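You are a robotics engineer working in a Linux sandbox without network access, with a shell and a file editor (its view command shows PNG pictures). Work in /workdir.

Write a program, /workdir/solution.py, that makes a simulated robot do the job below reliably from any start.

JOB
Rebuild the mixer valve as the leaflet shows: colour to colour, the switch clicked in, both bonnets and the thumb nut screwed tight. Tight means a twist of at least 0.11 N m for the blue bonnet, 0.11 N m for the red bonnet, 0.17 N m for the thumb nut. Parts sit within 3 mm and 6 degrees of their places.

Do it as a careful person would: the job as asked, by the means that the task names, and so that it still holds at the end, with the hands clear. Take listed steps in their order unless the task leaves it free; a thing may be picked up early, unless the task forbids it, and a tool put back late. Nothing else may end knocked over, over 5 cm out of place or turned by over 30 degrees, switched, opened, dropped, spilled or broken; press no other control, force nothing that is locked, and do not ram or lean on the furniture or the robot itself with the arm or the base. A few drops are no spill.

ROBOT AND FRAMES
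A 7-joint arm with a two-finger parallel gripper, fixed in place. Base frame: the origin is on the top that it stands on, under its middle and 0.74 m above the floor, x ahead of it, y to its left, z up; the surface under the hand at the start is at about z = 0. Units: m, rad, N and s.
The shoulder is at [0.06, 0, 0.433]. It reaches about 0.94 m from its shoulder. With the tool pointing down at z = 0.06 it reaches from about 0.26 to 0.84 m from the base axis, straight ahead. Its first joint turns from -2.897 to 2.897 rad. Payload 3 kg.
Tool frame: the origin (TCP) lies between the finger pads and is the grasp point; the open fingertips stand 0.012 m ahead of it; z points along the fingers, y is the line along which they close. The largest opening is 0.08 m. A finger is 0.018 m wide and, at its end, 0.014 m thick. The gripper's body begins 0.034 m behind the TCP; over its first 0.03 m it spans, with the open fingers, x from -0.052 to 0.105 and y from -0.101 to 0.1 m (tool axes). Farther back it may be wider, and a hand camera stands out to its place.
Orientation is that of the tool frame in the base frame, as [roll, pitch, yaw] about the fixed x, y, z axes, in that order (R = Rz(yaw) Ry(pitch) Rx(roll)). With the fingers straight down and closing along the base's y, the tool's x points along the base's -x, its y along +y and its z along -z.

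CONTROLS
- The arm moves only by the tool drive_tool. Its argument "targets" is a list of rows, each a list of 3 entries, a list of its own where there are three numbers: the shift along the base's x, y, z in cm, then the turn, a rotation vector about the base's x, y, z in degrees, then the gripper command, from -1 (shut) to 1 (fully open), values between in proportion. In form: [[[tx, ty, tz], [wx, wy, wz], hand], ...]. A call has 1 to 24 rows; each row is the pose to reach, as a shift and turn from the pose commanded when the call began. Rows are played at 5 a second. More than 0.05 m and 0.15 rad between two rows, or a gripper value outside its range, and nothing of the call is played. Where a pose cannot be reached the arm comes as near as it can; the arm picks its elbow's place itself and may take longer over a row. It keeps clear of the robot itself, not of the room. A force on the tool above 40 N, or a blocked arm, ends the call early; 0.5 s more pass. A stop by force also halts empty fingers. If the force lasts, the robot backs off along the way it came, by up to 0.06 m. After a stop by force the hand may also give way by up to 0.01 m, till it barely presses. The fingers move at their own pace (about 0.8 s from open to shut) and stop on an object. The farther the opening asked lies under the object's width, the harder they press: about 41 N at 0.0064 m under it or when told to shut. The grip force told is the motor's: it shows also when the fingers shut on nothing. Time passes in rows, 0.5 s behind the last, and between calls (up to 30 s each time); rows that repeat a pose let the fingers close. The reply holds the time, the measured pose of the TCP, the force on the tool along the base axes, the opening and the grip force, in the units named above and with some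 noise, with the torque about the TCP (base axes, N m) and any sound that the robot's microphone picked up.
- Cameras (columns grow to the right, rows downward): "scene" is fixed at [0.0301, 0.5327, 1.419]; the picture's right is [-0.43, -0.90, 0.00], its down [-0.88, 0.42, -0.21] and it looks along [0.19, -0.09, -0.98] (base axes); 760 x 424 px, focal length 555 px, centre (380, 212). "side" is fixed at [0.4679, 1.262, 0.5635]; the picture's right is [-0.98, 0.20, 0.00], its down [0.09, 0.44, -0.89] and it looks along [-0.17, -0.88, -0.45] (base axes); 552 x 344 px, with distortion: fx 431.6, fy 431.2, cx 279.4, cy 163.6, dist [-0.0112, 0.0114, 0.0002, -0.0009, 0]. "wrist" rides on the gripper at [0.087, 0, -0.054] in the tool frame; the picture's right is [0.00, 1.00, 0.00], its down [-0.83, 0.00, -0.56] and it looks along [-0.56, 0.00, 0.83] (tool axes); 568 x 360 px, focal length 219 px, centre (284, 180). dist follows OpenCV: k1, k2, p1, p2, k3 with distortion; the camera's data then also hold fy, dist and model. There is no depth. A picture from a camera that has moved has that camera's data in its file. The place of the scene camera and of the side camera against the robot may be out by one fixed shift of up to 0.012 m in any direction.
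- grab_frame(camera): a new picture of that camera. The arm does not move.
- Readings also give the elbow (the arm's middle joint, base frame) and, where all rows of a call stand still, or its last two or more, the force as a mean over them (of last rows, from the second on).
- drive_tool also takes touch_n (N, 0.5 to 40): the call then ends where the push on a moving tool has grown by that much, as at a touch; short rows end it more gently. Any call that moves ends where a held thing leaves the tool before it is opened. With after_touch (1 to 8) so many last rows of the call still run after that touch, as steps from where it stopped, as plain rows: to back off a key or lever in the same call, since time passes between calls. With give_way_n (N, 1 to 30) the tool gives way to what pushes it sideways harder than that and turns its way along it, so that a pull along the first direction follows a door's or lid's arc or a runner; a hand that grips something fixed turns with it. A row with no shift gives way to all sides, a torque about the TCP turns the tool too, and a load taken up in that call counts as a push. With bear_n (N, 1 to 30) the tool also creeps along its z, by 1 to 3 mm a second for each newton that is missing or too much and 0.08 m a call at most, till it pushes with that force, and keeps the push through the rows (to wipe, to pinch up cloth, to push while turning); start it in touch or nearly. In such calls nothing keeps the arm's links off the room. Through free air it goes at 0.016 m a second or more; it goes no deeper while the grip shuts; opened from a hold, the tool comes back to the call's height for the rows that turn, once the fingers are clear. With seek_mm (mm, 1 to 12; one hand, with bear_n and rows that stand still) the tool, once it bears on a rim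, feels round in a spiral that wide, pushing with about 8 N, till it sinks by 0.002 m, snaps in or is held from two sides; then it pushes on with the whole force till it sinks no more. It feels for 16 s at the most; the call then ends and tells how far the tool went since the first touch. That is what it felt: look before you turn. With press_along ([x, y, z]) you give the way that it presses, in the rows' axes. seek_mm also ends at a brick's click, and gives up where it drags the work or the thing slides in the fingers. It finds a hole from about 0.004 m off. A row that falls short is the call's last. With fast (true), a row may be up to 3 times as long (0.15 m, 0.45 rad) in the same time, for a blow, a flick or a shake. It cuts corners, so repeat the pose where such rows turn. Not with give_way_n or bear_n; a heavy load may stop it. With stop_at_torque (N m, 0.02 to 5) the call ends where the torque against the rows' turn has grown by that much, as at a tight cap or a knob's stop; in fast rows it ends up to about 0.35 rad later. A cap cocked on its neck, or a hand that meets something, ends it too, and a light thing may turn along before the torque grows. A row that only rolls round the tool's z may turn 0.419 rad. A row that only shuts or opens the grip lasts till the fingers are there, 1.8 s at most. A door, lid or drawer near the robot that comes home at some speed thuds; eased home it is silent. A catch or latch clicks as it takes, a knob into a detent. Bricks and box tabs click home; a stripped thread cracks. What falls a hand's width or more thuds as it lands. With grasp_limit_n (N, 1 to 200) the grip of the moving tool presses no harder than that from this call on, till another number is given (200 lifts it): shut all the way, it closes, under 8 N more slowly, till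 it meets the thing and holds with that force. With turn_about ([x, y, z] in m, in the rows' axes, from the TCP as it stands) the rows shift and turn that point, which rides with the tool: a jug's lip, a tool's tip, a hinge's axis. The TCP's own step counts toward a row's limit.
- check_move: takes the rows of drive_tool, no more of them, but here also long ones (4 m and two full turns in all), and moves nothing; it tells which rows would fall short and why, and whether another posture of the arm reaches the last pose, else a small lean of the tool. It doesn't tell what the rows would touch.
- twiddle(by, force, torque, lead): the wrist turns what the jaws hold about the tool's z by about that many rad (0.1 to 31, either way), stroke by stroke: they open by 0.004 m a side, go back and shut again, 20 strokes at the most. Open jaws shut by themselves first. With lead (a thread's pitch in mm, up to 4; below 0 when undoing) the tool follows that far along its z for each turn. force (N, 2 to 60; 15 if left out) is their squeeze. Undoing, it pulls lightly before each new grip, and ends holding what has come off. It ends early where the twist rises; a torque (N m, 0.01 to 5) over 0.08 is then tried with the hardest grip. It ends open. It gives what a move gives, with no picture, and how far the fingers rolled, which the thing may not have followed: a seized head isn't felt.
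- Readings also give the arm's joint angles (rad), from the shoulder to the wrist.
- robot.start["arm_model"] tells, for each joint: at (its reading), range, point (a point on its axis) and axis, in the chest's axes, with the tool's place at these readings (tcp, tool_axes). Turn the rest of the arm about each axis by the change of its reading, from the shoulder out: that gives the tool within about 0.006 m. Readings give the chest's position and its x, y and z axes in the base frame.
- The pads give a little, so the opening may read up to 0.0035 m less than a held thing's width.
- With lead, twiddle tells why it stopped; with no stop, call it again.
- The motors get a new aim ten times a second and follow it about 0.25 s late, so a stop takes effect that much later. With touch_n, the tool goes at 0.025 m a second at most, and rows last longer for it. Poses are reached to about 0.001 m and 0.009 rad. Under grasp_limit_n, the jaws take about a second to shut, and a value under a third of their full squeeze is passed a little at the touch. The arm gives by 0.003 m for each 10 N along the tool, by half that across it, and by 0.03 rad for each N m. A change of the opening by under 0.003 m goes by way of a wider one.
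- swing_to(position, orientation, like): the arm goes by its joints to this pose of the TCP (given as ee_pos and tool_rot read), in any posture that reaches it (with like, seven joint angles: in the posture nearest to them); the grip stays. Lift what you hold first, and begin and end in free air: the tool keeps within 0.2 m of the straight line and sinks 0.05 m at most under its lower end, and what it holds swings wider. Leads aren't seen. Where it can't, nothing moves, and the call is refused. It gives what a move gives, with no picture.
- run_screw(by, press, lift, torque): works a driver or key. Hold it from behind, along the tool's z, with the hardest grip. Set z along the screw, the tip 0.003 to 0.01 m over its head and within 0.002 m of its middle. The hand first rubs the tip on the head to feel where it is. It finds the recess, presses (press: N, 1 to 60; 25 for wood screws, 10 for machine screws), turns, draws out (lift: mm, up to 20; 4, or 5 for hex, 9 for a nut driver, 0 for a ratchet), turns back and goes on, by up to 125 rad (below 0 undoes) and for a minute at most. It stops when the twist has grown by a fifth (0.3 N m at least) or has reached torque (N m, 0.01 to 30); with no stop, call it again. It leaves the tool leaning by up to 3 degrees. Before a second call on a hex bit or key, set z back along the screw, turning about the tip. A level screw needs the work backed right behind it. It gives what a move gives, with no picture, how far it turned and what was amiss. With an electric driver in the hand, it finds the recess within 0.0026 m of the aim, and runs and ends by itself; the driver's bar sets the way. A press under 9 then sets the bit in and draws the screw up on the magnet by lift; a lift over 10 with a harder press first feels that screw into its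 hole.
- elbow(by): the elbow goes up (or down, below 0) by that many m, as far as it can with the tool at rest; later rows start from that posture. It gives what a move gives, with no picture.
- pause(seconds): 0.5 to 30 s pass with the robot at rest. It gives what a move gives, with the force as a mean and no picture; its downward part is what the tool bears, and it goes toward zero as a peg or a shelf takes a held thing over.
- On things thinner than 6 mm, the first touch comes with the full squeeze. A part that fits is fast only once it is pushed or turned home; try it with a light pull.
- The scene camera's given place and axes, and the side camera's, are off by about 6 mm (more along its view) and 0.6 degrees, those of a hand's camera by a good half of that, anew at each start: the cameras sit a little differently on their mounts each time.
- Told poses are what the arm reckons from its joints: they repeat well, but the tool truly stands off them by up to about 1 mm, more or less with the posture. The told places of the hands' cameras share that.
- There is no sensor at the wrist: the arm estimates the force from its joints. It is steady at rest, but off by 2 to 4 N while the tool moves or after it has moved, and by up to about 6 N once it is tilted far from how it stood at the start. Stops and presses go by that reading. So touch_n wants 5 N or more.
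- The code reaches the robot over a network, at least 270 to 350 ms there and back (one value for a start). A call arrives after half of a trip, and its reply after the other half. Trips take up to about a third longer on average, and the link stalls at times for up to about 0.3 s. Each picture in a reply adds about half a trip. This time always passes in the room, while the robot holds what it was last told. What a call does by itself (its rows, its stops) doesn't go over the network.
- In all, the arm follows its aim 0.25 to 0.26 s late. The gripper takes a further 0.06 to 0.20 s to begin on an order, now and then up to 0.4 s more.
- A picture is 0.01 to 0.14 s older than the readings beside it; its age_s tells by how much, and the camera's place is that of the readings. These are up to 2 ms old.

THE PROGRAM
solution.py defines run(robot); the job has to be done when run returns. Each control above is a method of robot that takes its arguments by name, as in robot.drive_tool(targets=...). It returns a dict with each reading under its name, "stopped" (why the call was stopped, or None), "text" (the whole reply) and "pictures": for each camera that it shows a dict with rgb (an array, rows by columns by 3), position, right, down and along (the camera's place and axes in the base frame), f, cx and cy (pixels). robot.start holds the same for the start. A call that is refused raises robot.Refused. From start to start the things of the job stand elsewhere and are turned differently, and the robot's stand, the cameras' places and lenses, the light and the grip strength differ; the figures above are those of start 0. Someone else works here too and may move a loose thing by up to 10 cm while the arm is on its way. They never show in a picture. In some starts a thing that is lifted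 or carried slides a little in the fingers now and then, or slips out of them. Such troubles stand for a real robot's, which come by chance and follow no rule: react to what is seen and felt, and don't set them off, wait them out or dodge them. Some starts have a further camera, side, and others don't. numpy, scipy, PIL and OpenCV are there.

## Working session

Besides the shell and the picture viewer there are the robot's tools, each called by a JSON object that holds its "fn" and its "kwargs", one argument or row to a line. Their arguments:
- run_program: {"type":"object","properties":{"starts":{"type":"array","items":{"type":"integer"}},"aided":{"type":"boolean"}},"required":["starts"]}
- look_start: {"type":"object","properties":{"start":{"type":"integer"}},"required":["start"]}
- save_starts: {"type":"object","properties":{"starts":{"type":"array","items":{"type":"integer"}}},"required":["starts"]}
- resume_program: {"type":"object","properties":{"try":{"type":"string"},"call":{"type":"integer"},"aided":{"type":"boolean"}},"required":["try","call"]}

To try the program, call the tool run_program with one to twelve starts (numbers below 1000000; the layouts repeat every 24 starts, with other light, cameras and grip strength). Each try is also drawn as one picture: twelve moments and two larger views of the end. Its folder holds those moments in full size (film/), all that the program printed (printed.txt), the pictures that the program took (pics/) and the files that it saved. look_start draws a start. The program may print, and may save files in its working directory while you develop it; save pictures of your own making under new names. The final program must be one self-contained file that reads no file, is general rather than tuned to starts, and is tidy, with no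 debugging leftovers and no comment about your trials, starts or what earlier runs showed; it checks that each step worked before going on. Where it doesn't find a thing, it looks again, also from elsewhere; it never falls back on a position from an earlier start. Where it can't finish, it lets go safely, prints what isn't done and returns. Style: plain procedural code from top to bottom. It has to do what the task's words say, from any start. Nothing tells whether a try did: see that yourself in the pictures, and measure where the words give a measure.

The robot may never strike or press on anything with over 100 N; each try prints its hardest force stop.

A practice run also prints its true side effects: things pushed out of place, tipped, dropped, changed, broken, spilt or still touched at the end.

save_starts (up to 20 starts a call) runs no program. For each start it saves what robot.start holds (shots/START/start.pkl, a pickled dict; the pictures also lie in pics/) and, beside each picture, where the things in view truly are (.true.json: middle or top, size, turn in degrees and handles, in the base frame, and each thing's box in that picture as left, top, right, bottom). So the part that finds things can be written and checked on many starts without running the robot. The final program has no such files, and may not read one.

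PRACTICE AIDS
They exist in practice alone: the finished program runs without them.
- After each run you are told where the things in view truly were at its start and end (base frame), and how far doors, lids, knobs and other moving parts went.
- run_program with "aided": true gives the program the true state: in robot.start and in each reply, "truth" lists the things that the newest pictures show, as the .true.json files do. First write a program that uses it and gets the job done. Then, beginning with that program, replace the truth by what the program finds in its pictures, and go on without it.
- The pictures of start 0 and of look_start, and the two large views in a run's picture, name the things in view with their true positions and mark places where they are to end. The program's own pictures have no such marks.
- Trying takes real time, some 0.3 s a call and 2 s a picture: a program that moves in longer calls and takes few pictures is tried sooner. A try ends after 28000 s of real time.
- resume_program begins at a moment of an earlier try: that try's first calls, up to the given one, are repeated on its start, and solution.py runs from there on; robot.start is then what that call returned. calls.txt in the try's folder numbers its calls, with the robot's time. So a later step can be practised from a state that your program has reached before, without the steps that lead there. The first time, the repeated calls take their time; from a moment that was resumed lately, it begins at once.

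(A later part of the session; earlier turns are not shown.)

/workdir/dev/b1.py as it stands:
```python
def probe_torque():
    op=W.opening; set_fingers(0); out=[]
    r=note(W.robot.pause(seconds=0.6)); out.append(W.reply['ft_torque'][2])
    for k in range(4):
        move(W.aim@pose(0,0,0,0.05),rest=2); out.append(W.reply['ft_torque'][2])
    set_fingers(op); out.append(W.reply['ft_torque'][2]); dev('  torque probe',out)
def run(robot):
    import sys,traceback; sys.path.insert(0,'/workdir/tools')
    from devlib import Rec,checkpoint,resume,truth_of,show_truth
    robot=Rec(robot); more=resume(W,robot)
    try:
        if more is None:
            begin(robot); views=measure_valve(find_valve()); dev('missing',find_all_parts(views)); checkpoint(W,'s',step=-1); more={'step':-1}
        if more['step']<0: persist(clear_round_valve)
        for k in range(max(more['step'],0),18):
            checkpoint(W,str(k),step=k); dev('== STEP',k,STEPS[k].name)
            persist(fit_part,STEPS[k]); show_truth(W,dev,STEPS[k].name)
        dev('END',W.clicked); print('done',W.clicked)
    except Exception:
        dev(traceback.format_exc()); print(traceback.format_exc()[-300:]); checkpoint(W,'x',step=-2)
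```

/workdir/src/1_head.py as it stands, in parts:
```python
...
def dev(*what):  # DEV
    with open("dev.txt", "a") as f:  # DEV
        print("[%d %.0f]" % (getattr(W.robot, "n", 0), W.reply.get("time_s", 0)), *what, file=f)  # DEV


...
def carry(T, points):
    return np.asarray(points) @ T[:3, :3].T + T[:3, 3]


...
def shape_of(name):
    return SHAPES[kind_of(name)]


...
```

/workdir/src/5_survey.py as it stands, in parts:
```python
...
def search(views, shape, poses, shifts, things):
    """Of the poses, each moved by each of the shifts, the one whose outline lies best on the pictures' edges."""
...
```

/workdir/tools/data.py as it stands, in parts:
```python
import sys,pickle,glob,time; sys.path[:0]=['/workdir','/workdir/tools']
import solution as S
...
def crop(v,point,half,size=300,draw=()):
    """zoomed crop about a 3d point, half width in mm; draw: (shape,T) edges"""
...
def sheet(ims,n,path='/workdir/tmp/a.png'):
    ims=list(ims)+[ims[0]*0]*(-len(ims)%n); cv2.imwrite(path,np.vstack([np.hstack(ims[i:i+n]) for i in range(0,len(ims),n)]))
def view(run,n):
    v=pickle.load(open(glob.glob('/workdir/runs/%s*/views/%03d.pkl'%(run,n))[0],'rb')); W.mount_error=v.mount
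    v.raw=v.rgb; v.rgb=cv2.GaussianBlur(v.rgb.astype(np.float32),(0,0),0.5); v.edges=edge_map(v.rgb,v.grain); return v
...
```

{"fn": "run_program", "kwargs": {
  "starts": [1,2,3,4,5,6],
  "aided": true
}}

```text
start 1: the program ran to its end; ended at 1175 s after 530 calls; force stops 0; side effects: none; picture: runs/021_start1/film.png
truly, at the start (base frame, m): ceramic sleeve middle [0.675, -0.418, 0.015], turned 167.0 degrees; white piston middle [0.731, -0.357, 0.009], turned 116.0 degrees; flow spring middle [0.692, -0.363, 0.009], turned 175.0 degrees; steel core middle [0.652, -0.448, 0.015], turned 115.0 degrees; brass tube middle [0.809, -0.401, 0.019], turned 124.0 degrees; blue coil middle [0.455, -0.446, 0.016], turned 162.0 degrees; ceramic sleeve middle [0.58, -0.139, 0.015], turned 106.0 degrees; white piston middle [0.325, -0.152, 0.009], turned 108.0 degrees; flow spring middle [0.264, -0.048, 0.009], turned 169.0 degrees; steel core middle [0.336, -0.068, 0.015], turned 124.0 degrees; brass tube middle [0.423, -0.089, 0.019], turned 102.0 degrees; red coil middle [0.464, -0.193, 0.016], turned 162.0 degrees; steel yoke middle [0.607, -0.492, 0.009], turned 117.0 degrees; cola tile middle [0.193, -0.072, 0.014], turned 109.0 degrees; blue bonnet middle [0.654, -0.254, 0.02], turned 99.0 degrees; red bonnet middle [0.381, -0.175, 0.02], turned 104.0 degrees
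truly, at the end (base frame, m): ceramic sleeve middle [0.523, -0.279, 0.105], turned -149.0 degrees; white piston middle [0.523, -0.279, 0.099], turned 73.0 degrees; flow spring middle [0.469, -0.284, 0.117], turned -140.0 degrees; steel core middle [0.454, -0.351, 0.105], turned 70.0 degrees; brass tube middle [0.454, -0.351, 0.117], turned -161.0 degrees; blue coil middle [0.454, -0.351, 0.114], turned 147.0 degrees; ceramic sleeve middle [0.469, -0.285, 0.105], turned 91.0 degrees; flow spring middle [0.523, -0.279, 0.117], turned 152.0 degrees; steel core middle [0.427, -0.324, 0.105], turned 140.0 degrees; brass tube middle [0.426, -0.324, 0.117], turned 87.0 degrees; red coil middle [0.427, -0.324, 0.114], turned 120.0 degrees; steel yoke middle [0.441, -0.338, 0.126], turned 135.0 degrees; cola tile middle [0.534, -0.245, 0.104], turned -45.0 degrees; blue bonnet middle [0.523, -0.279, 0.113], turned 114.0 degrees; red bonnet middle [0.469, -0.285, 0.113], turned 89.0 degrees; thumb nut middle [0.44, -0.338, 0.142], turned -133.0 degrees
the switch slipped out of the fingers
the red coil slipped out of the fingers
done True

start 2: the program ran to its end; ended at 1387 s after 550 calls; force stops 0; side effects: none; picture: runs/021_start2/film.png
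truly, at the start (base frame, m): ceramic sleeve middle [0.678, 0.286, 0.015], turned 156.0 degrees; white piston middle [0.669, 0.249, 0.009], turned -141.0 degrees; flow spring middle [0.715, 0.267, 0.009], turned 156.0 degrees; steel core middle [0.606, 0.325, 0.015], turned 142.0 degrees; brass tube middle [0.795, 0.257, 0.019], turned -168.0 degrees; blue coil middle [0.649, 0.134, 0.016], turned -163.0 degrees; ceramic sleeve middle [0.295, 0.164, 0.015], turned -168.0 degrees; white piston middle [0.203, 0.187, 0.009], turned -161.0 degrees; flow spring middle [0.146, 0.286, 0.009], turned -153.0 degrees; steel core middle [0.307, 0.219, 0.015], turned -157.0 degrees; brass tube middle [0.203, 0.236, 0.019], turned -151.0 degrees; red coil middle [0.447, 0.189, 0.016], turned 164.0 degrees; steel yoke middle [0.756, 0.122, 0.009], turned 169.0 degrees; cola tile middle [0.298, 0.019, 0.014], turned 149.0 degrees; blue bonnet middle [0.594, 0.267, 0.02], turned -165.0 degrees; red bonnet middle [0.487, 0.338, 0.02], turned -173.0 degrees
truly, at the end (base frame, m): ceramic sleeve middle [0.483, 0.18, 0.105], turned 127.0 degrees; white piston middle [0.483, 0.18, 0.099], turned -111.0 degrees; steel core middle [0.481, 0.122, 0.105], turned 172.0 degrees; brass tube middle [0.48, 0.122, 0.117], turned -108.0 degrees; blue coil middle [0.519, 0.122, 0.114], turned 167.0 degrees; ceramic sleeve middle [0.517, 0.222, 0.105], turned 162.0 degrees; white piston middle [0.517, 0.222, 0.099], turned -100.0 degrees; flow spring middle [0.483, 0.18, 0.117], turned 177.0 degrees; steel core middle [0.519, 0.122, 0.105], turned 143.0 degrees; brass tube middle [0.518, 0.121, 0.117], turned 118.0 degrees; red coil middle [0.48, 0.123, 0.114], turned 134.0 degrees; steel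 yoke middle [0.5, 0.122, 0.126], turned 180.0 degrees; cola tile middle [0.501, 0.255, 0.104], turned 0.0 degrees; blue bonnet middle [0.517, 0.222, 0.113], turned -164.0 degrees; red bonnet middle [0.483, 0.18, 0.113], turned -173.0 degrees; thumb nut middle [0.5, 0.122, 0.142], turned -50.0 degrees
no clear way for the arm
the red coil is not free for the fingers
done True

start 3: the program ran to its end; ended at 651 s after 349 calls; force stops 0; side effects: none; picture: runs/021_start3/film.png
truly, at the start (base frame, m): ceramic sleeve middle [0.692, 0.142, 0.015], turned -146.0 degrees; white piston middle [0.648, 0.164, 0.009], turned -172.0 degrees; flow spring middle [0.812, 0.093, 0.009], turned -143.0 degrees; steel core middle [0.714, 0.234, 0.015], turned 166.0 degrees; brass tube middle [0.738, 0.049, 0.019], turned 172.0 degrees; blue coil middle [0.69, -0.001, 0.016], turned 177.0 degrees; ceramic sleeve middle [0.432, 0.188, 0.015], turned 160.0 degrees; white piston middle [0.288, 0.141, 0.009], turned -171.0 degrees; flow spring middle [0.205, 0.248, 0.009], turned 153.0 degrees; steel core middle [0.313, -0.003, 0.015], turned -158.0 degrees; brass tube middle [0.176, 0.062, 0.019], turned -144.0 degrees; red coil middle [0.41, 0.137, 0.016], turned -150.0 degrees; steel yoke middle [0.747, -0.081, 0.009], turned 169.0 degrees; cola tile middle [0.275, -0.043, 0.014], turned 150.0 degrees; blue bonnet middle [0.652, 0.085, 0.02], turned -165.0 degrees; red bonnet middle [0.318, 0.094, 0.02], turned 149.0 degrees
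truly, at the end (base frame, m): ceramic sleeve middle [0.692, 0.142, 0.015], turned -146.0 degrees; white piston middle [0.648, 0.164, 0.009], turned -172.0 degrees; flow spring middle [0.812, 0.093, 0.009], turned -143.0 degrees; steel core middle [0.714, 0.234, 0.015], turned 166.0 degrees; brass tube middle [0.738, 0.049, 0.019], turned 172.0 degrees; blue coil middle [0.69, -0.001, 0.016], turned 177.0 degrees; ceramic sleeve middle [0.395, 0.246, 0.015], turned 137.0 degrees; white piston middle [0.288, 0.141, 0.009], turned -171.0 degrees; flow spring middle [0.205, 0.248, 0.009], turned 153.0 degrees; steel core middle [0.313, -0.003, 0.015], turned -158.0 degrees; brass tube middle [0.176, 0.062, 0.019], turned -144.0 degrees; red coil middle [0.469, 0.276, 0.016], turned -83.0 degrees; steel yoke middle [0.747, -0.081, 0.009], turned 169.0 degrees; cola tile middle [0.275, -0.043, 0.014], turned 150.0 degrees; blue bonnet middle [0.652, 0.085, 0.02], turned -165.0 degrees; red bonnet middle [0.318, 0.094, 0.02], turned 149.0 degrees
the switch slipped out of the fingers
the switch is not to be found
the switch is not to be found
the switch is not to be found
the switch was not between the fingers
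the switch is not to be found
olution.py", line 1378, in persist
    raise last
  File "solution.py", line 1371, in persist
    find_again(W.lost[0])
    ~~~~~~~~~~^^^^^^^^^^^
  File "solution.py", line 1211, in find_again
    raise Trouble(f"the {part.name} is not to be found")
<run_path>.Trouble: the switch is not to be found

start 4: the program ran to its end; ended at 1229 s after 538 calls; force stops 0; side effects: none; picture: runs/021_start4/film.png
truly, at the start (base frame, m): ceramic sleeve middle [0.506, 0.17, 0.015], turned -179.0 degrees; white piston middle [0.614, 0.341, 0.009], turned 171.0 degrees; flow spring middle [0.744, 0.283, 0.009], turned 163.0 degrees; steel core middle [0.555, 0.25, 0.015], turned -146.0 degrees; brass tube middle [0.707, 0.335, 0.019], turned -160.0 degrees; blue coil middle [0.525, 0.091, 0.016], turned 148.0 degrees; ceramic sleeve middle [0.312, 0.323, 0.015], turned -173.0 degrees; white piston middle [0.232, 0.257, 0.009], turned 168.0 degrees; flow spring middle [0.077, 0.317, 0.009], turned 158.0 degrees; steel core middle [0.158, 0.068, 0.015], turned 161.0 degrees; brass tube middle [0.216, 0.297, 0.019], turned 178.0 degrees; red coil middle [0.319, 0.207, 0.016], turned 172.0 degrees; steel yoke middle [0.659, 0.123, 0.009], turned -157.0 degrees; cola tile middle [0.215, 0.215, 0.014], turned -157.0 degrees; blue bonnet middle [0.458, 0.298, 0.02], turned 146.0 degrees; red bonnet middle [0.359, 0.295, 0.02], turned -170.0 degrees
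truly, at the end (base frame, m): ceramic sleeve middle [0.383, 0.18, 0.105], turned -148.0 degrees; white piston middle [0.383, 0.181, 0.099], turned -155.0 degrees; flow spring middle [0.417, 0.222, 0.117], turned -137.0 degrees; steel core middle [0.381, 0.122, 0.105], turned -138.0 degrees; brass tube middle [0.419, 0.123, 0.117], turned -99.0 degrees; blue coil middle [0.42, 0.122, 0.114], turned 58.0 degrees; ceramic sleeve middle [0.417, 0.222, 0.105], turned 158.0 degrees; white piston middle [0.416, 0.222, 0.099], turned 105.0 degrees; flow spring middle [0.383, 0.181, 0.117], turned 98.0 degrees; steel core middle [0.419, 0.122, 0.105], turned -105.0 degrees; brass tube middle [0.381, 0.123, 0.117], turned 179.0 degrees; red coil middle [0.381, 0.123, 0.114], turned 111.0 degrees; steel yoke middle [0.401, 0.123, 0.126], turned 180.0 degrees; cola tile middle [0.399, 0.254, 0.104], turned 0.0 degrees; blue bonnet middle [0.417, 0.222, 0.113], turned 146.0 degrees; red bonnet middle [0.383, 0.18, 0.113], turned 160.0 degrees
done True

start 5: the program ran to its end; ended at 1285 s after 570 calls; force stops 0; side effects: none; picture: runs/021_start5/film.png
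truly, at the start (base frame, m): ceramic sleeve middle [0.529, -0.307, 0.015], turned 105.0 degrees; white piston middle [0.529, -0.36, 0.009], turned 116.0 degrees; flow spring middle [0.586, -0.357, 0.009], turned 117.0 degrees; steel core middle [0.546, -0.44, 0.015], turned 149.0 degrees; brass tube middle [0.464, -0.53, 0.019], turned 154.0 degrees; blue coil middle [0.431, -0.373, 0.016], turned 139.0 degrees; ceramic sleeve middle [0.393, -0.234, 0.015], turned 170.0 degrees; white piston middle [0.319, -0.102, 0.009], turned 100.0 degrees; flow spring middle [0.197, -0.158, 0.009], turned 163.0 degrees; steel core middle [0.219, -0.119, 0.015], turned 148.0 degrees; brass tube middle [0.197, -0.049, 0.019], turned 133.0 degrees; red coil middle [0.284, -0.315, 0.016], turned 143.0 degrees; steel yoke middle [0.518, -0.519, 0.009], turned 142.0 degrees; cola tile middle [0.073, -0.266, 0.014], turned 101.0 degrees; blue bonnet middle [0.401, -0.446, 0.02], turned 168.0 degrees; red bonnet middle [0.31, -0.248, 0.02], turned 156.0 degrees
truly, at the end (base frame, m): ceramic sleeve middle [0.363, -0.321, 0.105], turned 59.0 degrees; white piston middle [0.363, -0.32, 0.099], turned 131.0 degrees; flow spring middle [0.362, -0.321, 0.117], turned 130.0 degrees; steel core middle [0.32, -0.36, 0.105], turned 114.0 degrees; brass tube middle [0.32, -0.36, 0.117], turned -161.0 degrees; blue coil middle [0.348, -0.387, 0.114], turned 93.0 degrees; ceramic sleeve middle [0.416, -0.315, 0.105], turned 127.0 degrees; white piston middle [0.416, -0.315, 0.099], turned 39.0 degrees; flow spring middle [0.416, -0.314, 0.117], turned -152.0 degrees; steel core middle [0.347, -0.387, 0.105], turned -166.0 degrees; brass tube middle [0.347, -0.387, 0.117], turned 178.0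 degrees; red coil middle [0.32, -0.36, 0.114], turned -111.0 degrees; steel yoke middle [0.335, -0.373, 0.126], turned 135.0 degrees; cola tile middle [0.428, -0.279, 0.104], turned -45.0 degrees; blue bonnet middle [0.417, -0.314, 0.113], turned -176.0 degrees; red bonnet middle [0.363, -0.32, 0.113], turned 171.0 degrees
done True

start 6: the program ran to its end; ended at 1282 s after 541 calls; force stops 0; side effects: none; picture: runs/021_start6/film.png
truly, at the start (base frame, m): ceramic sleeve middle [0.549, 0.202, 0.015], turned -153.0 degrees; white piston middle [0.624, 0.017, 0.009], turned 173.0 degrees; flow spring middle [0.698, 0.149, 0.009], turned 170.0 degrees; steel core middle [0.7, 0.092, 0.015], turned -154.0 degrees; brass tube middle [0.768, 0.038, 0.019], turned 173.0 degrees; blue coil middle [0.608, -0.045, 0.016], turned -156.0 degrees; ceramic sleeve middle [0.325, 0.168, 0.015], turned -146.0 degrees; white piston middle [0.347, 0.096, 0.009], turned -156.0 degrees; flow spring middle [0.304, 0.205, 0.009], turned -172.0 degrees; steel core middle [0.382, 0.124, 0.015], turned 166.0 degrees; brass tube middle [0.316, -0.022, 0.019], turned 164.0 degrees; red coil middle [0.409, 0.026, 0.016], turned -148.0 degrees; steel yoke middle [0.763, -0.015, 0.009], turned 158.0 degrees; cola tile middle [0.17, -0.059, 0.014], turned -158.0 degrees; blue bonnet middle [0.559, 0.143, 0.02], turned -179.0 degrees; red bonnet middle [0.428, 0.105, 0.02], turned -169.0 degrees
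truly, at the end (base frame, m): ceramic sleeve middle [0.482, 0.03, 0.105], turned 150.0 degrees; white piston middle [0.482, 0.03, 0.099], turned -155.0 degrees; flow spring middle [0.482, 0.03, 0.117], turned 112.0 degrees; steel core middle [0.481, -0.028, 0.105], turned -119.0 degrees; brass tube middle [0.482, -0.028, 0.117], turned -127.0 degrees; blue coil middle [0.52, -0.028, 0.114], turned -126.0 degrees; ceramic sleeve middle [0.517, 0.072, 0.105], turned -176.0 degrees; white piston middle [0.517, 0.072, 0.099], turned 169.0 degrees; flow spring middle [0.516, 0.071, 0.117], turned 158.0 degrees; steel core middle [0.52, -0.028, 0.105], turned 167.0 degrees; brass tube middle [0.52, -0.028, 0.117], turned 134.0 degrees; red coil middle [0.482, -0.028, 0.114], turned -118.0 degrees; steel yoke middle [0.5, -0.028, 0.126], turned 180.0 degrees; cola tile middle [0.5, 0.105, 0.104], turned 0.0 degrees; blue bonnet middle [0.517, 0.072, 0.113], turned 152.0 degrees; red bonnet middle [0.483, 0.03, 0.113], turned 162.0 degrees
the blue bonnet is no longer where it was
done True
```

```bash
cd /workdir
for s in 1 2 3 4 5 6; do echo "--- $s"; grep -E "TROUBLE|found|  !" runs/021_start$s/dev.txt | grep -v "force on the tool changed" | grep -v "twist at the wrist" | cut -c1-170 | head -30; done
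```

```text
--- 1
[57 124]     ! None  stopped in row 4: the held thing left the tool; the commande
[57 124] TROUBLE the switch slipped out of the fingers
[58 124]     ! None  stopped in row 1: the held thing left the tool; the commande
[64 134]   found switch [  5.43  12.27 -11.69] 1.4876650760303913
[81 163]     ! snap  snap 
[377 766] TROUBLE the red coil slipped out of the fingers
[378 767]     ! None  stopped in row 1: the held thing left the tool; the commande
[385 780]   found red coil [  3.05  12.33 -65.19] 1.7715305008233924
[525 1169]     ! None  stopped in row 4: it sank and bears again, or is held from t
--- 2
[31 82] TROUBLE no clear way for the arm
[38 104]     ! None  stopped in row 6: the arm was blocked (forearm on something 
[38 104] TROUBLE the red coil is not free for the fingers
[48 126]   found red coil [-0.34  0.64  0.56] 2.1626052674162444
[96 214]     ! snap  snap 
[545 1380]     ! None  stopped in row 4: it sank and bears again, or is held from t
--- 3
[116 228]     ! thud  thud 
[116 228] TROUBLE the switch slipped out of the fingers
[117 229]     ! None  stopped in row 1: the held thing left the tool; the commande
[168 316] TROUBLE the switch is not to be found
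[219 409] TROUBLE the switch is not to be found
[270 503] TROUBLE the switch is not to be found
[293 548]   found switch [-263.02  259.33 -141.91] 12.404396208305837
[301 564] TROUBLE the switch was not between the fingers
[349 650] TROUBLE the switch is not to be found
    raise Trouble(f"the {part.name} is not to be found")
<run_path>.Trouble: the switch is not to be found
--- 4
[127 251]     ! snap  snap 
[167 313]     ! None  stopped in row 4: it sank and bears again, or is held from t
[293 588]     ! None  stopped in row 4: it sank and bears again, or is held from t
[328 718]     ! None  stopped in row 4: it sank and bears again, or is held from t
--- 5
[111 236]     ! snap  snap stopped in row 4: it sank and bears again, or is held from t
[112 238]     ! pop  pop 
[115 242]     ! snap  snap 
[329 737]     ! None  stopped in row 4: it sank and bears again, or is held from t
[565 1279]     ! None  stopped in row 4: it sank and bears again, or is held from t
--- 6
[37 89] TROUBLE the blue bonnet is no longer where it was
[48 109]   found blue bonnet [-49.98 -15.07  -0.92] 6.310620819975261
[128 253]     ! snap  snap 
[222 404]     ! None  stopped in row 4: it sank and bears again, or is held from t
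[326 736]     ! None  stopped in row 4: it sank and bears again, or is held from t
[536 1275]     ! None  stopped in row 4: it sank and bears again, or is held from t
```

```bash
cd /workdir; for s in 1 2 4 5 6; do echo "--- $s"; grep -E "  lower|  seek|click|twiddle|probe" runs/021_start$s/dev.txt | cut -c1-150 | sed 's/stopped in row//; s/.fingers rolled//; s/the twist at the wrist rose to the.*/TW/' | grep -E "seek|click|probe|twiddle True" ; done
```

```text
--- 1
[81 163]   click True -3.0 [1.8 2.5 1. ]
[235 472]   twiddle True [-0.19  0.1 ] down 6.36 [0.9 1.3 0.5] 41.8 [: 6.091', 'strokes: 5', 'stopped: the twist at the wrist rose to t
[242 481]   torque probe [-0.01, 0.36, 0.33, 0.23, 0.18, -0.08]
[267 596]   twiddle True [ 0.74 -0.  ] down 4.62 [0.4 1.6 0.8] 42.0 [: 5.882', 'strokes: 4', 'stopped: the twist at the wrist rose to t
[274 606]   torque probe [-0.1, 0.18, 0.41, 0.31, 0.28, 0.09]
[484 1100]   twiddle True [ 0.68 -0.85] down 5.51 [-0.1  0.   0.1] 37.699999999999996 [: 7.592', 'strokes: 5', 'stopped: the twist at t
[491 1110]   torque probe [0.05, 0.12, 0.2, 0.12, 0.11, 0.01]
[525 1169]   seek [-2.17  0.69 -1.8 ] [-0.1  1.4  0.9] [' 4: it sank and bears again, or is held from two sides; the commanded pose is n
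--- 2
[96 214]   click True -3.0 [-1.4  3.   0.8]
[247 538]   twiddle True [ 0.53 -0.68] down 6.93 [ 0.1  0.2 -0.4] 42.0 ['hardest press of base, trunk or arm so far: 42 N', 'stops so far: 1', 'finger
[254 549]   torque probe [0.04, 0.3, 0.31, 0.32, 0.33, 0.05]
[279 672]   twiddle True [ 0.59 -0.43] down 5.74 [-0.6 -1.   0.9] 42.6 ['hardest press of base, trunk or arm so far: 42 N', 'stops so far: 1', 'finger
[286 683]   torque probe [0.09, 0.3, 0.43, 0.31, 0.16, -0.07]
[510 1321]   torque probe [0.14, 0.28, 0.09, 0.14, 0.09, 0.05]
[545 1380]   seek [-0.92  0.44 -1.27] [0.  0.6 2.2] ['hardest press of base, trunk or arm so far: 42 N', 'stops so far: 1', ' 4: it sank
--- 4
[127 251]   click True -2.0 [-1.8 -2.8 -0.1]
[167 313]   seek [-0.24  0.81 -0.68] [-1.3 -0.9 -1.1] [' 4: it sank and bears again, or is held from two sides; the commanded pose is no
[266 542]   twiddle True [-0.2 -0.1] down 4.69 [ 0.  -0.1 -0.5] 41.4 [: 6.196', 'strokes: 5', 'stopped: the twist at the wrist rose to 
[273 553]   torque probe [-0.04, 0.32, 0.44, 0.51, 0.32, 0.03]
[293 588]   seek [ 0.6  -0.02 11.18] [-1.1 -0.9  0.7] [' 4: it sank and bears again, or is held from two sides; the commanded pose is no
[302 675]   twiddle True [0.17 0.25] down 4.65 [-0.2  0.  -2.8] 42.1 [: 5.986', 'strokes: 4', 'stopped: the twist at the wrist rose to 
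[309 686]   torque probe [-0.03, 0.32, 0.24, 0.23, 0.25, 0.02]
[328 718]   seek [-0.79 -1.86  0.15] [-2.2  0.2  0.2] [' 4: it sank and bears again, or is held from two sides; the commanded pose is no
[491 1140]   twiddle True [ 0.65 -0.94] down 5.41 [-0.7 -0.4 -0.4] 37.699999999999996 [: 5.271', 'strokes: 5', 'stopped: the twist at t
[498 1150]   torque probe [0.08, 0.35, 0.23, 0.35, 0.36, 0.07]
[533 1223]   seek [-2.95  0.92 -0.79] [4.9 9.7 5. ] []
--- 5
[111 236]   seek [-2.04  0.03 -0.78] [0.  0.3 1. ] ['heard: snap', ' 4: it sank and bears again, or is held from two sides; the commande
[115 242]   click True -4.0 [-1.5  1.9  2.4]
[270 563]   twiddle True [-0.02  0.48] down 6.79 [-0.8  0.2  0.4] 41.6 [: 6.266', 'strokes: 5', 'stopped: the twist at the wrist rose t
[277 574]   torque probe [0.0, 0.16, 0.08, 0.25, 0.45, -0.03]
[303 692]   twiddle True [-0.33 -0.71] down 5.64 [-1.4  1.4 -0.6] 42.0 [: 6.021', 'strokes: 5', 'stopped: the twist at the wrist rose t
[310 703]   torque probe [0.03, 0.48, 0.37, 0.31, 0.36, 0.07]
[329 737]   seek [-1.41 -1.96 -1.61] [-1.3  1.5  1. ] [' 4: it sank and bears again, or is held from two sides; the commanded pose is no
[537 1232]   twiddle True [-0.18  0.01] down 6.80 [-0.6  0.1  0.2] 38.0 [: 5.341', 'strokes: 4', 'stopped: the twist at the wrist rose 
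[544 1242]   torque probe [0.14, 0.25, 0.26, 0.24, 0.31, 0.01]
[565 1279]   seek [-2.16 -0.54 -1.16] [-1.4  0.2  1.5] [' 4: it sank and bears again, or is held from two sides; the commanded pose is n
--- 6
[128 253]   click True -4.0 [-3.1  5.2  2.3]
[222 404]   seek [ 1.66 -2.42 17.85] [-1.1  0.6 -0.5] [' 4: it sank and bears again, or is held from two sides; the commanded pose is no
[268 558]   twiddle True [0.06 0.09] down 6.81 [-0.9  2.1 -1.4] 41.8 [: 6.039', 'strokes: 4', 'stopped: the twist at the wrist rose to 
[275 568]   torque probe [-0.01, 0.49, 0.59, 0.36, 0.1, -0.26]
[300 696]   twiddle True [-0.03  0.38] down 6.09 [-0.4  1.8 -1. ] 42.5 [: 5.794', 'strokes: 4', 'stopped: the twist at the wrist rose t
[307 707]   torque probe [-0.01, 0.22, 0.39, 0.44, 0.41, -0.14]
[326 736]   seek [ 1.14 -0.48 -0.18] [0.4 2.  0.2] [' 4: it sank and bears again, or is held from two sides; the commanded pose is now t
[492 1201]   twiddle True [-0.55 -0.41] down 5.71 [ 0.3  1.7 -1.3] 37.8 [: 5.707', 'strokes: 4', 'stopped: the twist at the wrist rose 
[499 1211]   torque probe [-0.12, 0.27, 0.23, 0.35, 0.25, -0.1]
[536 1275]   seek [-1.32  0.01 -1.64] [0.4 1.2 0.3] [' 4: it sank and bears again, or is held from two sides; the commanded pose is now 
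```

```bash
cd /workdir; for s in 1 2 4 5 6; do echo "--- $s"; sed -n '/STEP 17/,$p' runs/021_start$s/dev.txt | grep -v '!' | cut -c1-170 | tail -11; done; echo; grep -B2 -A14 "STEP 16" runs/021_start2/dev.txt | cut -c1-200 | tail -3;  grep twiddle runs/021_start2/dev.txt | tail -8 | cut -c1-100; sed -n '/STEP 0/,/TROUBLE/p' runs/021_start3/dev.txt | cut -c1-200; grep -h shut runs/021_start*/dev.txt | awk '{print $5}' | sort -n | sed -n '1p;$p'
```

```text
--- 1
[517 1148]   in hand [-0.79 -0.11 -0.04] match 0.61 foot [ 3.81 -0.11 27.04] axis [ 0.3  -0.01] | free [ 3.68  0.35 26.89] [2.6  0.09]
[518 1151]   plans [(1, -2.0, -17.7), (0, -8.5, -43.3)]
[522 1157]   in hand [ 0.05  0.11 -0.54] match 0.73 foot [ 3.86  0.   26.5 ] axis [0.2  0.02] | free [ 4.82  0.13 25.96] [-1.08  1.12]
[522 1157]   valve [-0.    0.06  0.23 -0.04] match 0.55
[524 1162]   lower tile True [0.68 0.41 7.09] [0.  0.6 1. ]
[525 1169]   seek [-2.17  0.69 -1.8 ] [-0.1  1.4  0.9] ['stopped in row 4: it sank and bears again, or is held from two sides; the commanded pose is now the measured one'
[526 1170]   lower tile True [ 0.56  0.01 -1.81] [-0.7  0.6  1.1]
[529 1173]   valve [ 0.09  0.23  0.45 -0.14] match 0.55
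[529 1173]   seat tile [ 0.19 -1.44 -0.32 -4.17  0.45  1.09] match 0.68
[530 1175]   truth [(array([  -1. , -131.6,   13.9]), 0)]
[530 1175] END True
--- 2
[537 1362]   in hand [-0.7   0.23  0.05] match 0.56 foot [ 7.67  0.23 26.09] axis [ 0.35 -0.  ] | free [ 7.21  0.05 26.64] [0.08 0.57]
[538 1364]   plans [(1, 1.8, -2.8), (0, -9.8, -48.3)]
[542 1372]   in hand [-0.18 -0.01  0.34] match 0.74 foot [ 7.49  0.22 26.43] axis [ 0.3  -0.03] | free [ 7.02  0.03 26.76] [ 0.27 -0.32]
[542 1372]   valve [-0.03  0.34  0.05 -0.36] match 0.53
[544 1376]   lower tile True [0.33 0.02 7.43] [-0.8  0.   1.4]
[545 1380]   seek [-0.92  0.44 -1.27] [0.  0.6 2.2] ['hardest press of base, trunk or arm so far: 42 N', 'stops so far: 1', 'stopped in row 4: it sank and bears again, or
[546 1382]   lower tile True [-0.   -0.1  -1.27] [ 0.9 -1.2  2. ]
[549 1384]   valve [-0.31  0.29  0.16 -0.1 ] match 0.55
[549 1384]   seat tile [-0.24 -0.1  -1.3   0.05 -1.26 -0.98] match 0.84
[550 1386]   truth [(array([  -1.2, -132.9,   14.1]), 0)]
[550 1386] END True
--- 4
[525 1190]   in hand [-0.24  0.02 -0.02] match 0.75 foot [ 7.84  0.02 27.5 ] axis [ 0.01 -0.01] | free [ 7.17 -0.36 27.97] [2.33 0.21]
[526 1193]   plans [(0, 1.8, -3.2), (1, -8.5, -43.1)]
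[530 1201]   in hand [-0.06 -0.01  0.89] match 0.67 foot [ 7.78  0.01 28.39] axis [ 0.04 -0.  ] | free [ 6.13  0.2  29.65] [ 7.48 -0.19]
[530 1201]   valve [-0.39  0.09  0.1  -0.25] match 0.55
[532 1205]   lower tile True [ 0.37 -0.34  8.82] [-0.4  0.3 -1.2]
[533 1223]   seek [-2.95  0.92 -0.79] [4.9 9.7 5. ] []
[534 1224]   lower tile True [ 0.08 -0.2  -0.88] [0.  0.4 0.6]
[537 1227]   valve [-0.13  0.08 -0.28 -0.32] match 0.56
[537 1227]   seat tile [-0.12  0.82  0.74  1.51  1.93  1.3 ] match 0.68
[538 1229]   truth [(array([   0.6, -132.5,   14.7]), 0)]
[538 1229] END True
--- 5
[556 1258]   in hand [-0.53 -0.13  0.  ] match 0.76 foot [ 8.69 -0.13 24.77] axis [0.08 0.01] | free [ 8.31 -0.12 25.01] [1.19 0.24]
[557 1260]   plans [(1, 2.3, -1.1), (0, -9.1, -45.9)]
[562 1270]   in hand [-0.07 -0.15 -0.01] match 0.83 foot [ 8.62 -0.27 24.77] axis [0.13 0.01] | free [ 8.4  -0.03 24.9 ] [ 0.43 -0.13]
[562 1270]   valve [ 0.07 -0.23  0.12 -0.21] match 0.62
[564 1274]   lower tile True [ 1.2  -0.06  7.64] [-1.1  0.3  2.4]
[565 1279]   seek [-2.16 -0.54 -1.16] [-1.4  0.2  1.5] ['stopped in row 4: it sank and bears again, or is held from two sides; the commanded pose is now the measured one'
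[566 1280]   lower tile True [ 0.64 -0.07 -1.15] [-1.5 -0.2  1. ]
[569 1283]   valve [ 0.09  0.14  0.02 -0.2 ] match 0.60
[569 1283]   seat tile [ 0.21  0.48 -0.44 -0.53 -1.14 -0.58] match 0.93
[570 1285]   truth [(array([  -0.3, -133.7,   13.9]), 0)]
[570 1285] END True
--- 6
[528 1257]   in hand [-0.32  0.28  0.03] match 0.47 foot [ 8.11  0.28 25.84] axis [ 0.06 -0.  ] | free [ 7.33 -0.31 26.35] [1.22 0.06]
[529 1259]   plans [(0, 2.2, -1.5), (1, -9.7, -48.1)]
[533 1267]   in hand [-0.16 -0.16  0.01] match 0.51 foot [ 7.95  0.11 25.85] axis [0.13 0.  ] | free [ 5.3  -0.14 27.33] [ 2.62 -0.39]
[533 1267]   valve [-0.08  0.03  0.35 -0.28] match 0.43
[535 1272]   lower tile True [-0.47 -0.09  6.66] [-2.6  2.6  0.9]
[536 1275]   seek [-1.32  0.01 -1.64] [0.4 1.2 0.3] ['stopped in row 4: it sank and bears again, or is held from two sides; the commanded pose is now the measured one']
[537 1277]   lower tile True [ 0.    0.   -1.64] [-0.1  0.1 -0.3]
[540 1279]   valve [ 0.23 -0.13  0.27 -0.28] match 0.45
[540 1279]   seat tile [-0.02 -0.25 -1.01 -0.37 -0.35 -0.18] match 0.52
[541 1281]   truth [(array([   0.3, -132.7,   13.9]), 0)]
[541 1281] END True

[474 983]   plans [(0, 10.3, 10.6), (9, 9.1, 10.6), (11, 10.1, 10.6), (10, 9.1, 10.6)]
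[477 988]   in hand [-0.06  0.09 -0.72] match 0.56 foot [-0.82  0.16 14.4 ] axis [ 0.4  -0.01] | free [-2.5   0.14 15.92] [-0.89  0.38]
[477 988]   valve [-0.09 -0.47 -0.42  0.2 ] match 0.62
[481 1000]   twiddle False [-0.46 -0.34] down 0.72 [ 0.6 -0.5  1.5] 38.0 ['hardest press of base, tr
[484 1041]   twiddle False [0.03 0.21] down 2.45 [-0.6 -0.9  1.5] 38.0 ['hardest press of base, trun
[487 1083]   twiddle False [0.07 0.25] down 4.26 [ 0.2 -0.5  0.8] 38.0 ['hardest press of base, trun
[490 1125]   twiddle False [ 0.11 -0.07] down 6.09 [2.2 0.1 0.5] 38.0 ['hardest press of base, trunk
[493 1168]   twiddle False [ 0.93 -1.52] down 7.10 [1.1 0.4 0.6] 37.5 ['hardest press of base, trunk
[496 1223]   twiddle False [-0.68 -0.61] down 5.60 [ 1.2 -1.9  0.9] 38.3 ['hardest press of base, tr
[499 1267]   twiddle False [-1.3  -0.33] down 5.25 [-1.1 -1.8 -0.8] 38.4 ['hardest press of base, tr
[502 1310]   twiddle False [0.07 0.18] down 3.11 [-1.3 -0.7  1.3] 38.4 ['hardest press of base, trun
[90 184] == STEP 0 switch
[90 184] restage switch [(7.2, 2.4, array([ 1.17,  0.43, -0.35,  2.97,  0.43,  0.01, -1.49]), array([-0.06, -0.27, -0.96]))]
[93 190]   there switch [ 0.05  0.66 -0.07] match 0.68 doubt 32.9
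[96 195]   between [-0.35 -0.04  0.94] z -1.51 match 0.63
[97 197]   shut 11.4 30.3 [0.4 0.  2.7]
[98 197]   in hand [-0.95  0.4  -0.04] match 0.60 foot [-0.8   0.4  23.94] axis [23.8   0.05] | free [-0.69  0.55 23.74] [24.74 -0.32]
[101 203]   in hand [-0.03 -0.29 -0.09] match 0.56 foot [-0.83  0.11 23.85] axis [23.71  0.03] | free [-1.2   0.91 24.41] [21.82 -2.45]
[103 208]   down False [-0.49 -0.29 -1.93] [ 0.4 -0.6  1.2]
[108 214]   there switch [-1.68 -1.66 -0.11] match 0.65 doubt 2.5
[111 219]   between [-1.27 -0.11  0.99] z -1.16 match 0.63
[112 221]   shut 11.1 30.4 [ 0.1 -0.7  0.8]
[113 221]   in hand [-0.58 -0.18  0.05] match 0.55 foot [-1.9  -0.18 24.53] axis [0.25 0.  ] | free [-2.76  0.66 25.08] [ 0.99 -0.21]
[114 224]   plans [(0, 3.7, 5.0), (1, 3.5, 4.5)]
[116 228]     ! thud  thud 
[116 228] TROUBLE the switch slipped out of the fingers
23.2
44.4
```

View /workdir/runs/021_start3/film.png

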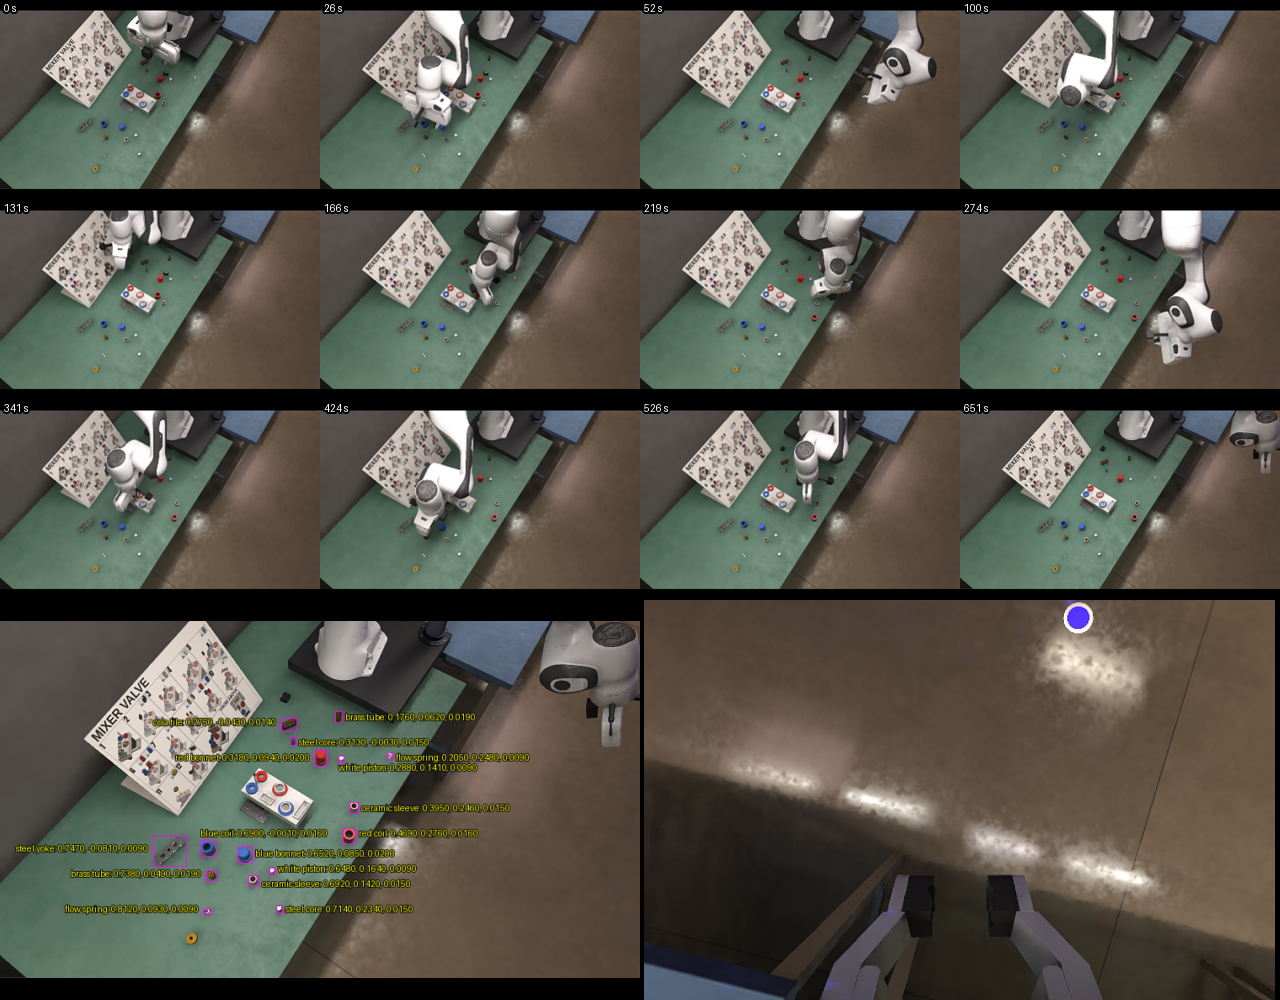

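```bash
cd /workdir; for s in 1 2 3 4 5 6; do echo -n "start $s grip: "; grep -h " shut" runs/021_start$s/dev.txt | awk '{printf "%s ", $5}' | cut -c1-150; done; grep -B7 -A1 "slipped" runs/021_start1/dev.txt | cut -c1-180; sed -n '52,58p;374,378p' runs/021_start1/calls.txt | cut -c1-150; sed -n '112,118p' runs/021_start3/calls.txt | cut -c1-150; python3 - <<'E'
import re,glob
for f in sorted(glob.glob('runs/021_start*/dev.txt')):
    name=''
    for l in open(f):
        if ' there ' in l: name=l.split('there')[1].split('[')[0]
        m=re.search(r'in hand \[(.*?)\]',l)
        if m and abs(float(m.group(1).split()[2]))>1.8: print(f[9:15],name,l.strip()[:170])
E
```

```text
start 1 grip: 26.8 27.4 27.2 26.9 27.5 26.8 27.2 27.3 27.1 27.2 26.9 27.1 27.0 27.4 26.9 27.2 26.4 26.7 26.8 26.7 27.3 26.6 27.5 27.4 27.2 
start 2 grip: 28.2 28.0 28.1 27.6 27.5 28.2 28.0 28.6 28.6 28.0 28.5 27.3 28.2 28.4 28.1 27.9 27.5 28.1 27.4 28.3 27.9 27.7 28.2 27.6 28.1 
start 3 grip: 29.6 30.4 30.3 30.4 23.2 
start 4 grip: 26.4 25.9 26.5 26.4 26.0 26.2 25.7 25.7 26.1 25.6 25.7 26.2 25.7 26.2 26.0 26.1 26.1 26.2 26.1 26.2 25.9 26.1 25.8 
start 5 grip: 31.1 30.8 31.2 31.1 31.2 31.3 31.3 31.3 30.7 30.5 31.0 30.6 30.7 30.8 31.5 30.9 30.7 31.2 31.1 31.2 31.2 31.1 30.9 30.9 31.3 31.0 31.2 
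start 6 grip: 44.1 43.5 43.9 43.8 43.8 44.1 44.1 43.7 43.7 44.2 43.9 43.6 43.8 43.6 44.2 44.4 44.2 44.1 44.3 44.0 43.7 44.1 43.6 44.3 
[45 101] restage switch [(8.4, 7.0, array([-0.42,  0.42,  0.02,  2.75, -1.31,  0.72,  0.05]), array([-0.42, -0.51, -0.75]))]
[48 108]   there switch [ 0.21 -0.25 -0.03] match 0.71 doubt 2.8
[51 113]   between [-1.37  0.23  0.62] z -1.19 match 0.58
[52 115]   shut 11.299999999999999 27.4 [-0.6  1.3  2.9]
[53 115]   in hand [-0.46  0.36  0.02] match 0.56 foot [-11.49   0.36  22.22] axis [66.38  0.  ] | free [-14.58   0.2   25.44] [65.43 -3.61]
[56 120]   in hand [-1.66 -0.1   1.57] match 0.66 foot [-13.15   0.26  23.79] axis [66.38 -0.  ] | free [-13.36   0.39  23.42] [68.    1.15]
[57 124]     ! None  stopped in row 4: the held thing left the tool; the commande
[57 124] TROUBLE the switch slipped out of the fingers
[58 124]     ! None  stopped in row 1: the held thing left the tool; the commande
--
[366 749]   seat tube [ 0.24  0.05 -0.37 -0.01 -0.34  0.  ] match 0.61
[367 751]   truth [(array([-18. ,  -0.1,  26.9]), 0), (array([18.8,  1.3, 26.9]), 0)]
[367 751] == STEP 13 red coil
[371 756]   there red coil [-1.32  0.21 -0.2 ] match 0.76 doubt 1.3
[374 762]   between [-0.18  0.75  0.46] z -0.65 match 0.69
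[375 764]   shut 29.6 26.7 [-0.1  0.   1.8]
[376 764]   in hand [-0.57 -0.1   0.09] match 0.65 foot [-0.79 -0.1  30.67] axis [0.49 0.01] | free [-1.53 -0.18 30.98] [1.84 0.66]
[377 766] TROUBLE the red coil slipped out of the fingers
[378 767]     ! None  stopped in row 1: the held thing left the tool; the commande
52 115.2 s drive_tool
53 115.5 s grab_frame
54 117.4 s drive_tool
55 120.4 s swing_to
56 120.7 s grab_frame
57 123.6 s drive_tool
58 124.5 s drive_tool
374 762.1 s grab_frame
375 763.5 s drive_tool
376 763.8 s grab_frame
377 765.8 s drive_tool
378 766.8 s drive_tool
112 221.0 s drive_tool
113 221.4 s grab_frame
114 223.5 s drive_tool
115 225.9 s swing_to
116 228.1 s swing_to
117 229.1 s drive_tool
118 230.9 s swing_to
start1  spring  [189 323]   in hand [ 3.83 -0.    6.73] match 0.41 foot [11.77  0.13 24.37] axis [-51.11   0.01] | free [ 8.74 -0.5  26.76] [-50.86   5.61]
start1  tile  [505 1130]   in hand [-9.94  0.24  8.4 ] match 0.61 foot [-13.46  -0.16  39.33] axis [76.76  0.04] | free [-9.58 -0.99 34.68] [75.43  3.01]
start2  piston  [166 319]   in hand [-2.82  0.16  2.78] match 0.63 foot [-13.93  -0.34  18.3 ] axis [70.63 -0.01] | free [-11.13  -0.93  15.82] [72.73  6.03]
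start4  red bonnet  [75 158]   in hand [-1.37  0.07  2.86] match 0.51 foot [-11.89   0.03  38.58] axis [31.54 -0.  ] | free [-12.1   -0.01  37.99] [32.97  0.54]
start4  core  [346 745]   in hand [-10.77   0.01   7.93] match 0.82 foot [-31.94  -0.24  25.61] axis [82.95  0.  ] | free [-29.75  -0.25  24.33] [82.76  0.07]
start6  spring  [219 390]   in hand [-0.02  0.13  4.03] match 0.35 foot [ 0.04  0.11 26.11] axis [ 0.08 -0.  ] | free [ 2.49 -0.69 24.76] [-3.98  4.17]
start6  tile  [515 1236]   in hand [-8.63 -0.22  6.01] match 0.63 foot [-16.17  -0.67  31.74] axis [78.63 -0.  ] | free [-14.37  -0.03  31.53] [77.04 -2.21]
```

```bash
cd /workdir; for a in "1 505" "4 346" "6 515" "1 189" "6 219"; do set -- $a; grep -A4 "^\[$2 " runs/021_start$1/dev.txt | cut -c1-140| grep -v '!'; echo; done; cat > /tmp/v.py <<'E'
import sys; sys.path.insert(0,'/workdir/tools')
from data import *
import glob,os
ims=[]
for s,n in ((1,505),(4,346),(6,515),(1,189),(6,219),(1,56)):
    ns=sorted(int(os.path.basename(f)[:3]) for f in glob.glob('/workdir/runs/021_start%d/views/*.pkl'%s))
    k=ns.index(n)
    for m in (ns[k-1],n):
        v=view('021_start%d'%s,m); w=view('021_start%d'%s,n)
        ims.append(crop(v,carry(v.tool,[-5,0,15]),36,320,[(shape_of(w.held),v.tool@w.grip)]))
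sheet(ims,4)
E
python3 /tmp/v.py
```

```text
[505 1130]   in hand [-9.94  0.24  8.4 ] match 0.61 foot [-13.46  -0.16  39.33] axis [76.76  0.04] | free [-9.58 -0.99 34.68] [75.43  3.01]
[507 1135]   down False [ 0.59  0.14 -0.99] [-0.6  0.9  1.3]
[512 1142]   there tile [ 5.13  1.92 -0.08] match 0.70 doubt 2.1
[515 1147]   between [-4.23  0.48  2.07] z -2.23 match 0.84
[516 1148]   shut 9.299999999999999 27.2 [0.  1.6 1.2]

[346 745]   in hand [-10.77   0.01   7.93] match 0.82 foot [-31.94  -0.24  25.61] axis [82.95  0.  ] | free [-29.75  -0.25  24.33] [82.76  0
[348 749]   down False [-0.05  0.52 -1.35] [-1.5 -0.8 -2. ]
[353 757]   there core [0.16 0.9  0.04] match 0.80 doubt 4.8
[356 762]   between [0.08 0.16 0.07] z -0.16 match 0.71
[357 764]   shut 10.8 26.0 [-1.5  0.1 -1.7]

[515 1236]   in hand [-8.63 -0.22  6.01] match 0.63 foot [-16.17  -0.67  31.74] axis [78.63 -0.  ] | free [-14.37  -0.03  31.53] [77.04 -2.2
[517 1241]   down False [-0.53 -0.19 -1.36] [-2.4 -0.1 -1.7]
[523 1250]   there tile [-0.7   0.29 -0.05] match 0.59 doubt 3.9
[526 1255]   between [-0.56 -0.28  0.8 ] z -1.13 match 0.57
[527 1257]   shut 9.299999999999999 44.3 [0.3 2.  1.3]

[189 323]   in hand [ 3.83 -0.    6.73] match 0.41 foot [11.77  0.13 24.37] axis [-51.11   0.01] | free [ 8.74 -0.5  26.76] [-50.86   5.61]
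[191 328]   down False [-0.08 -0.18 -1.5 ] [-1.4  0.5  0.5]
[196 334]   there spring [-0.26 -0.24  0.01] match 0.69 doubt 1.2
[199 339]   between [-0.69 -0.32  0.23] z -0.09 match 0.68
[200 341]   shut 11.0 27.2 [ 0.8  0.3 -0.2]

[219 390]   in hand [-0.02  0.13  4.03] match 0.35 foot [ 0.04  0.11 26.11] axis [ 0.08 -0.  ] | free [ 2.49 -0.69 24.76] [-3.98  4.17]
[219 390]   valve [-0.2   0.16  0.22 -0.03] match 0.51
[221 395]   lower spring True [-1.16 -0.55 25.62] [-2.3  1.6  0.8]
[222 404]   seek [ 1.66 -2.42 17.85] [-1.1  0.6 -0.5] ['stopped in row 4: it sank and bears again, or is held from two sides; the commanded 
```

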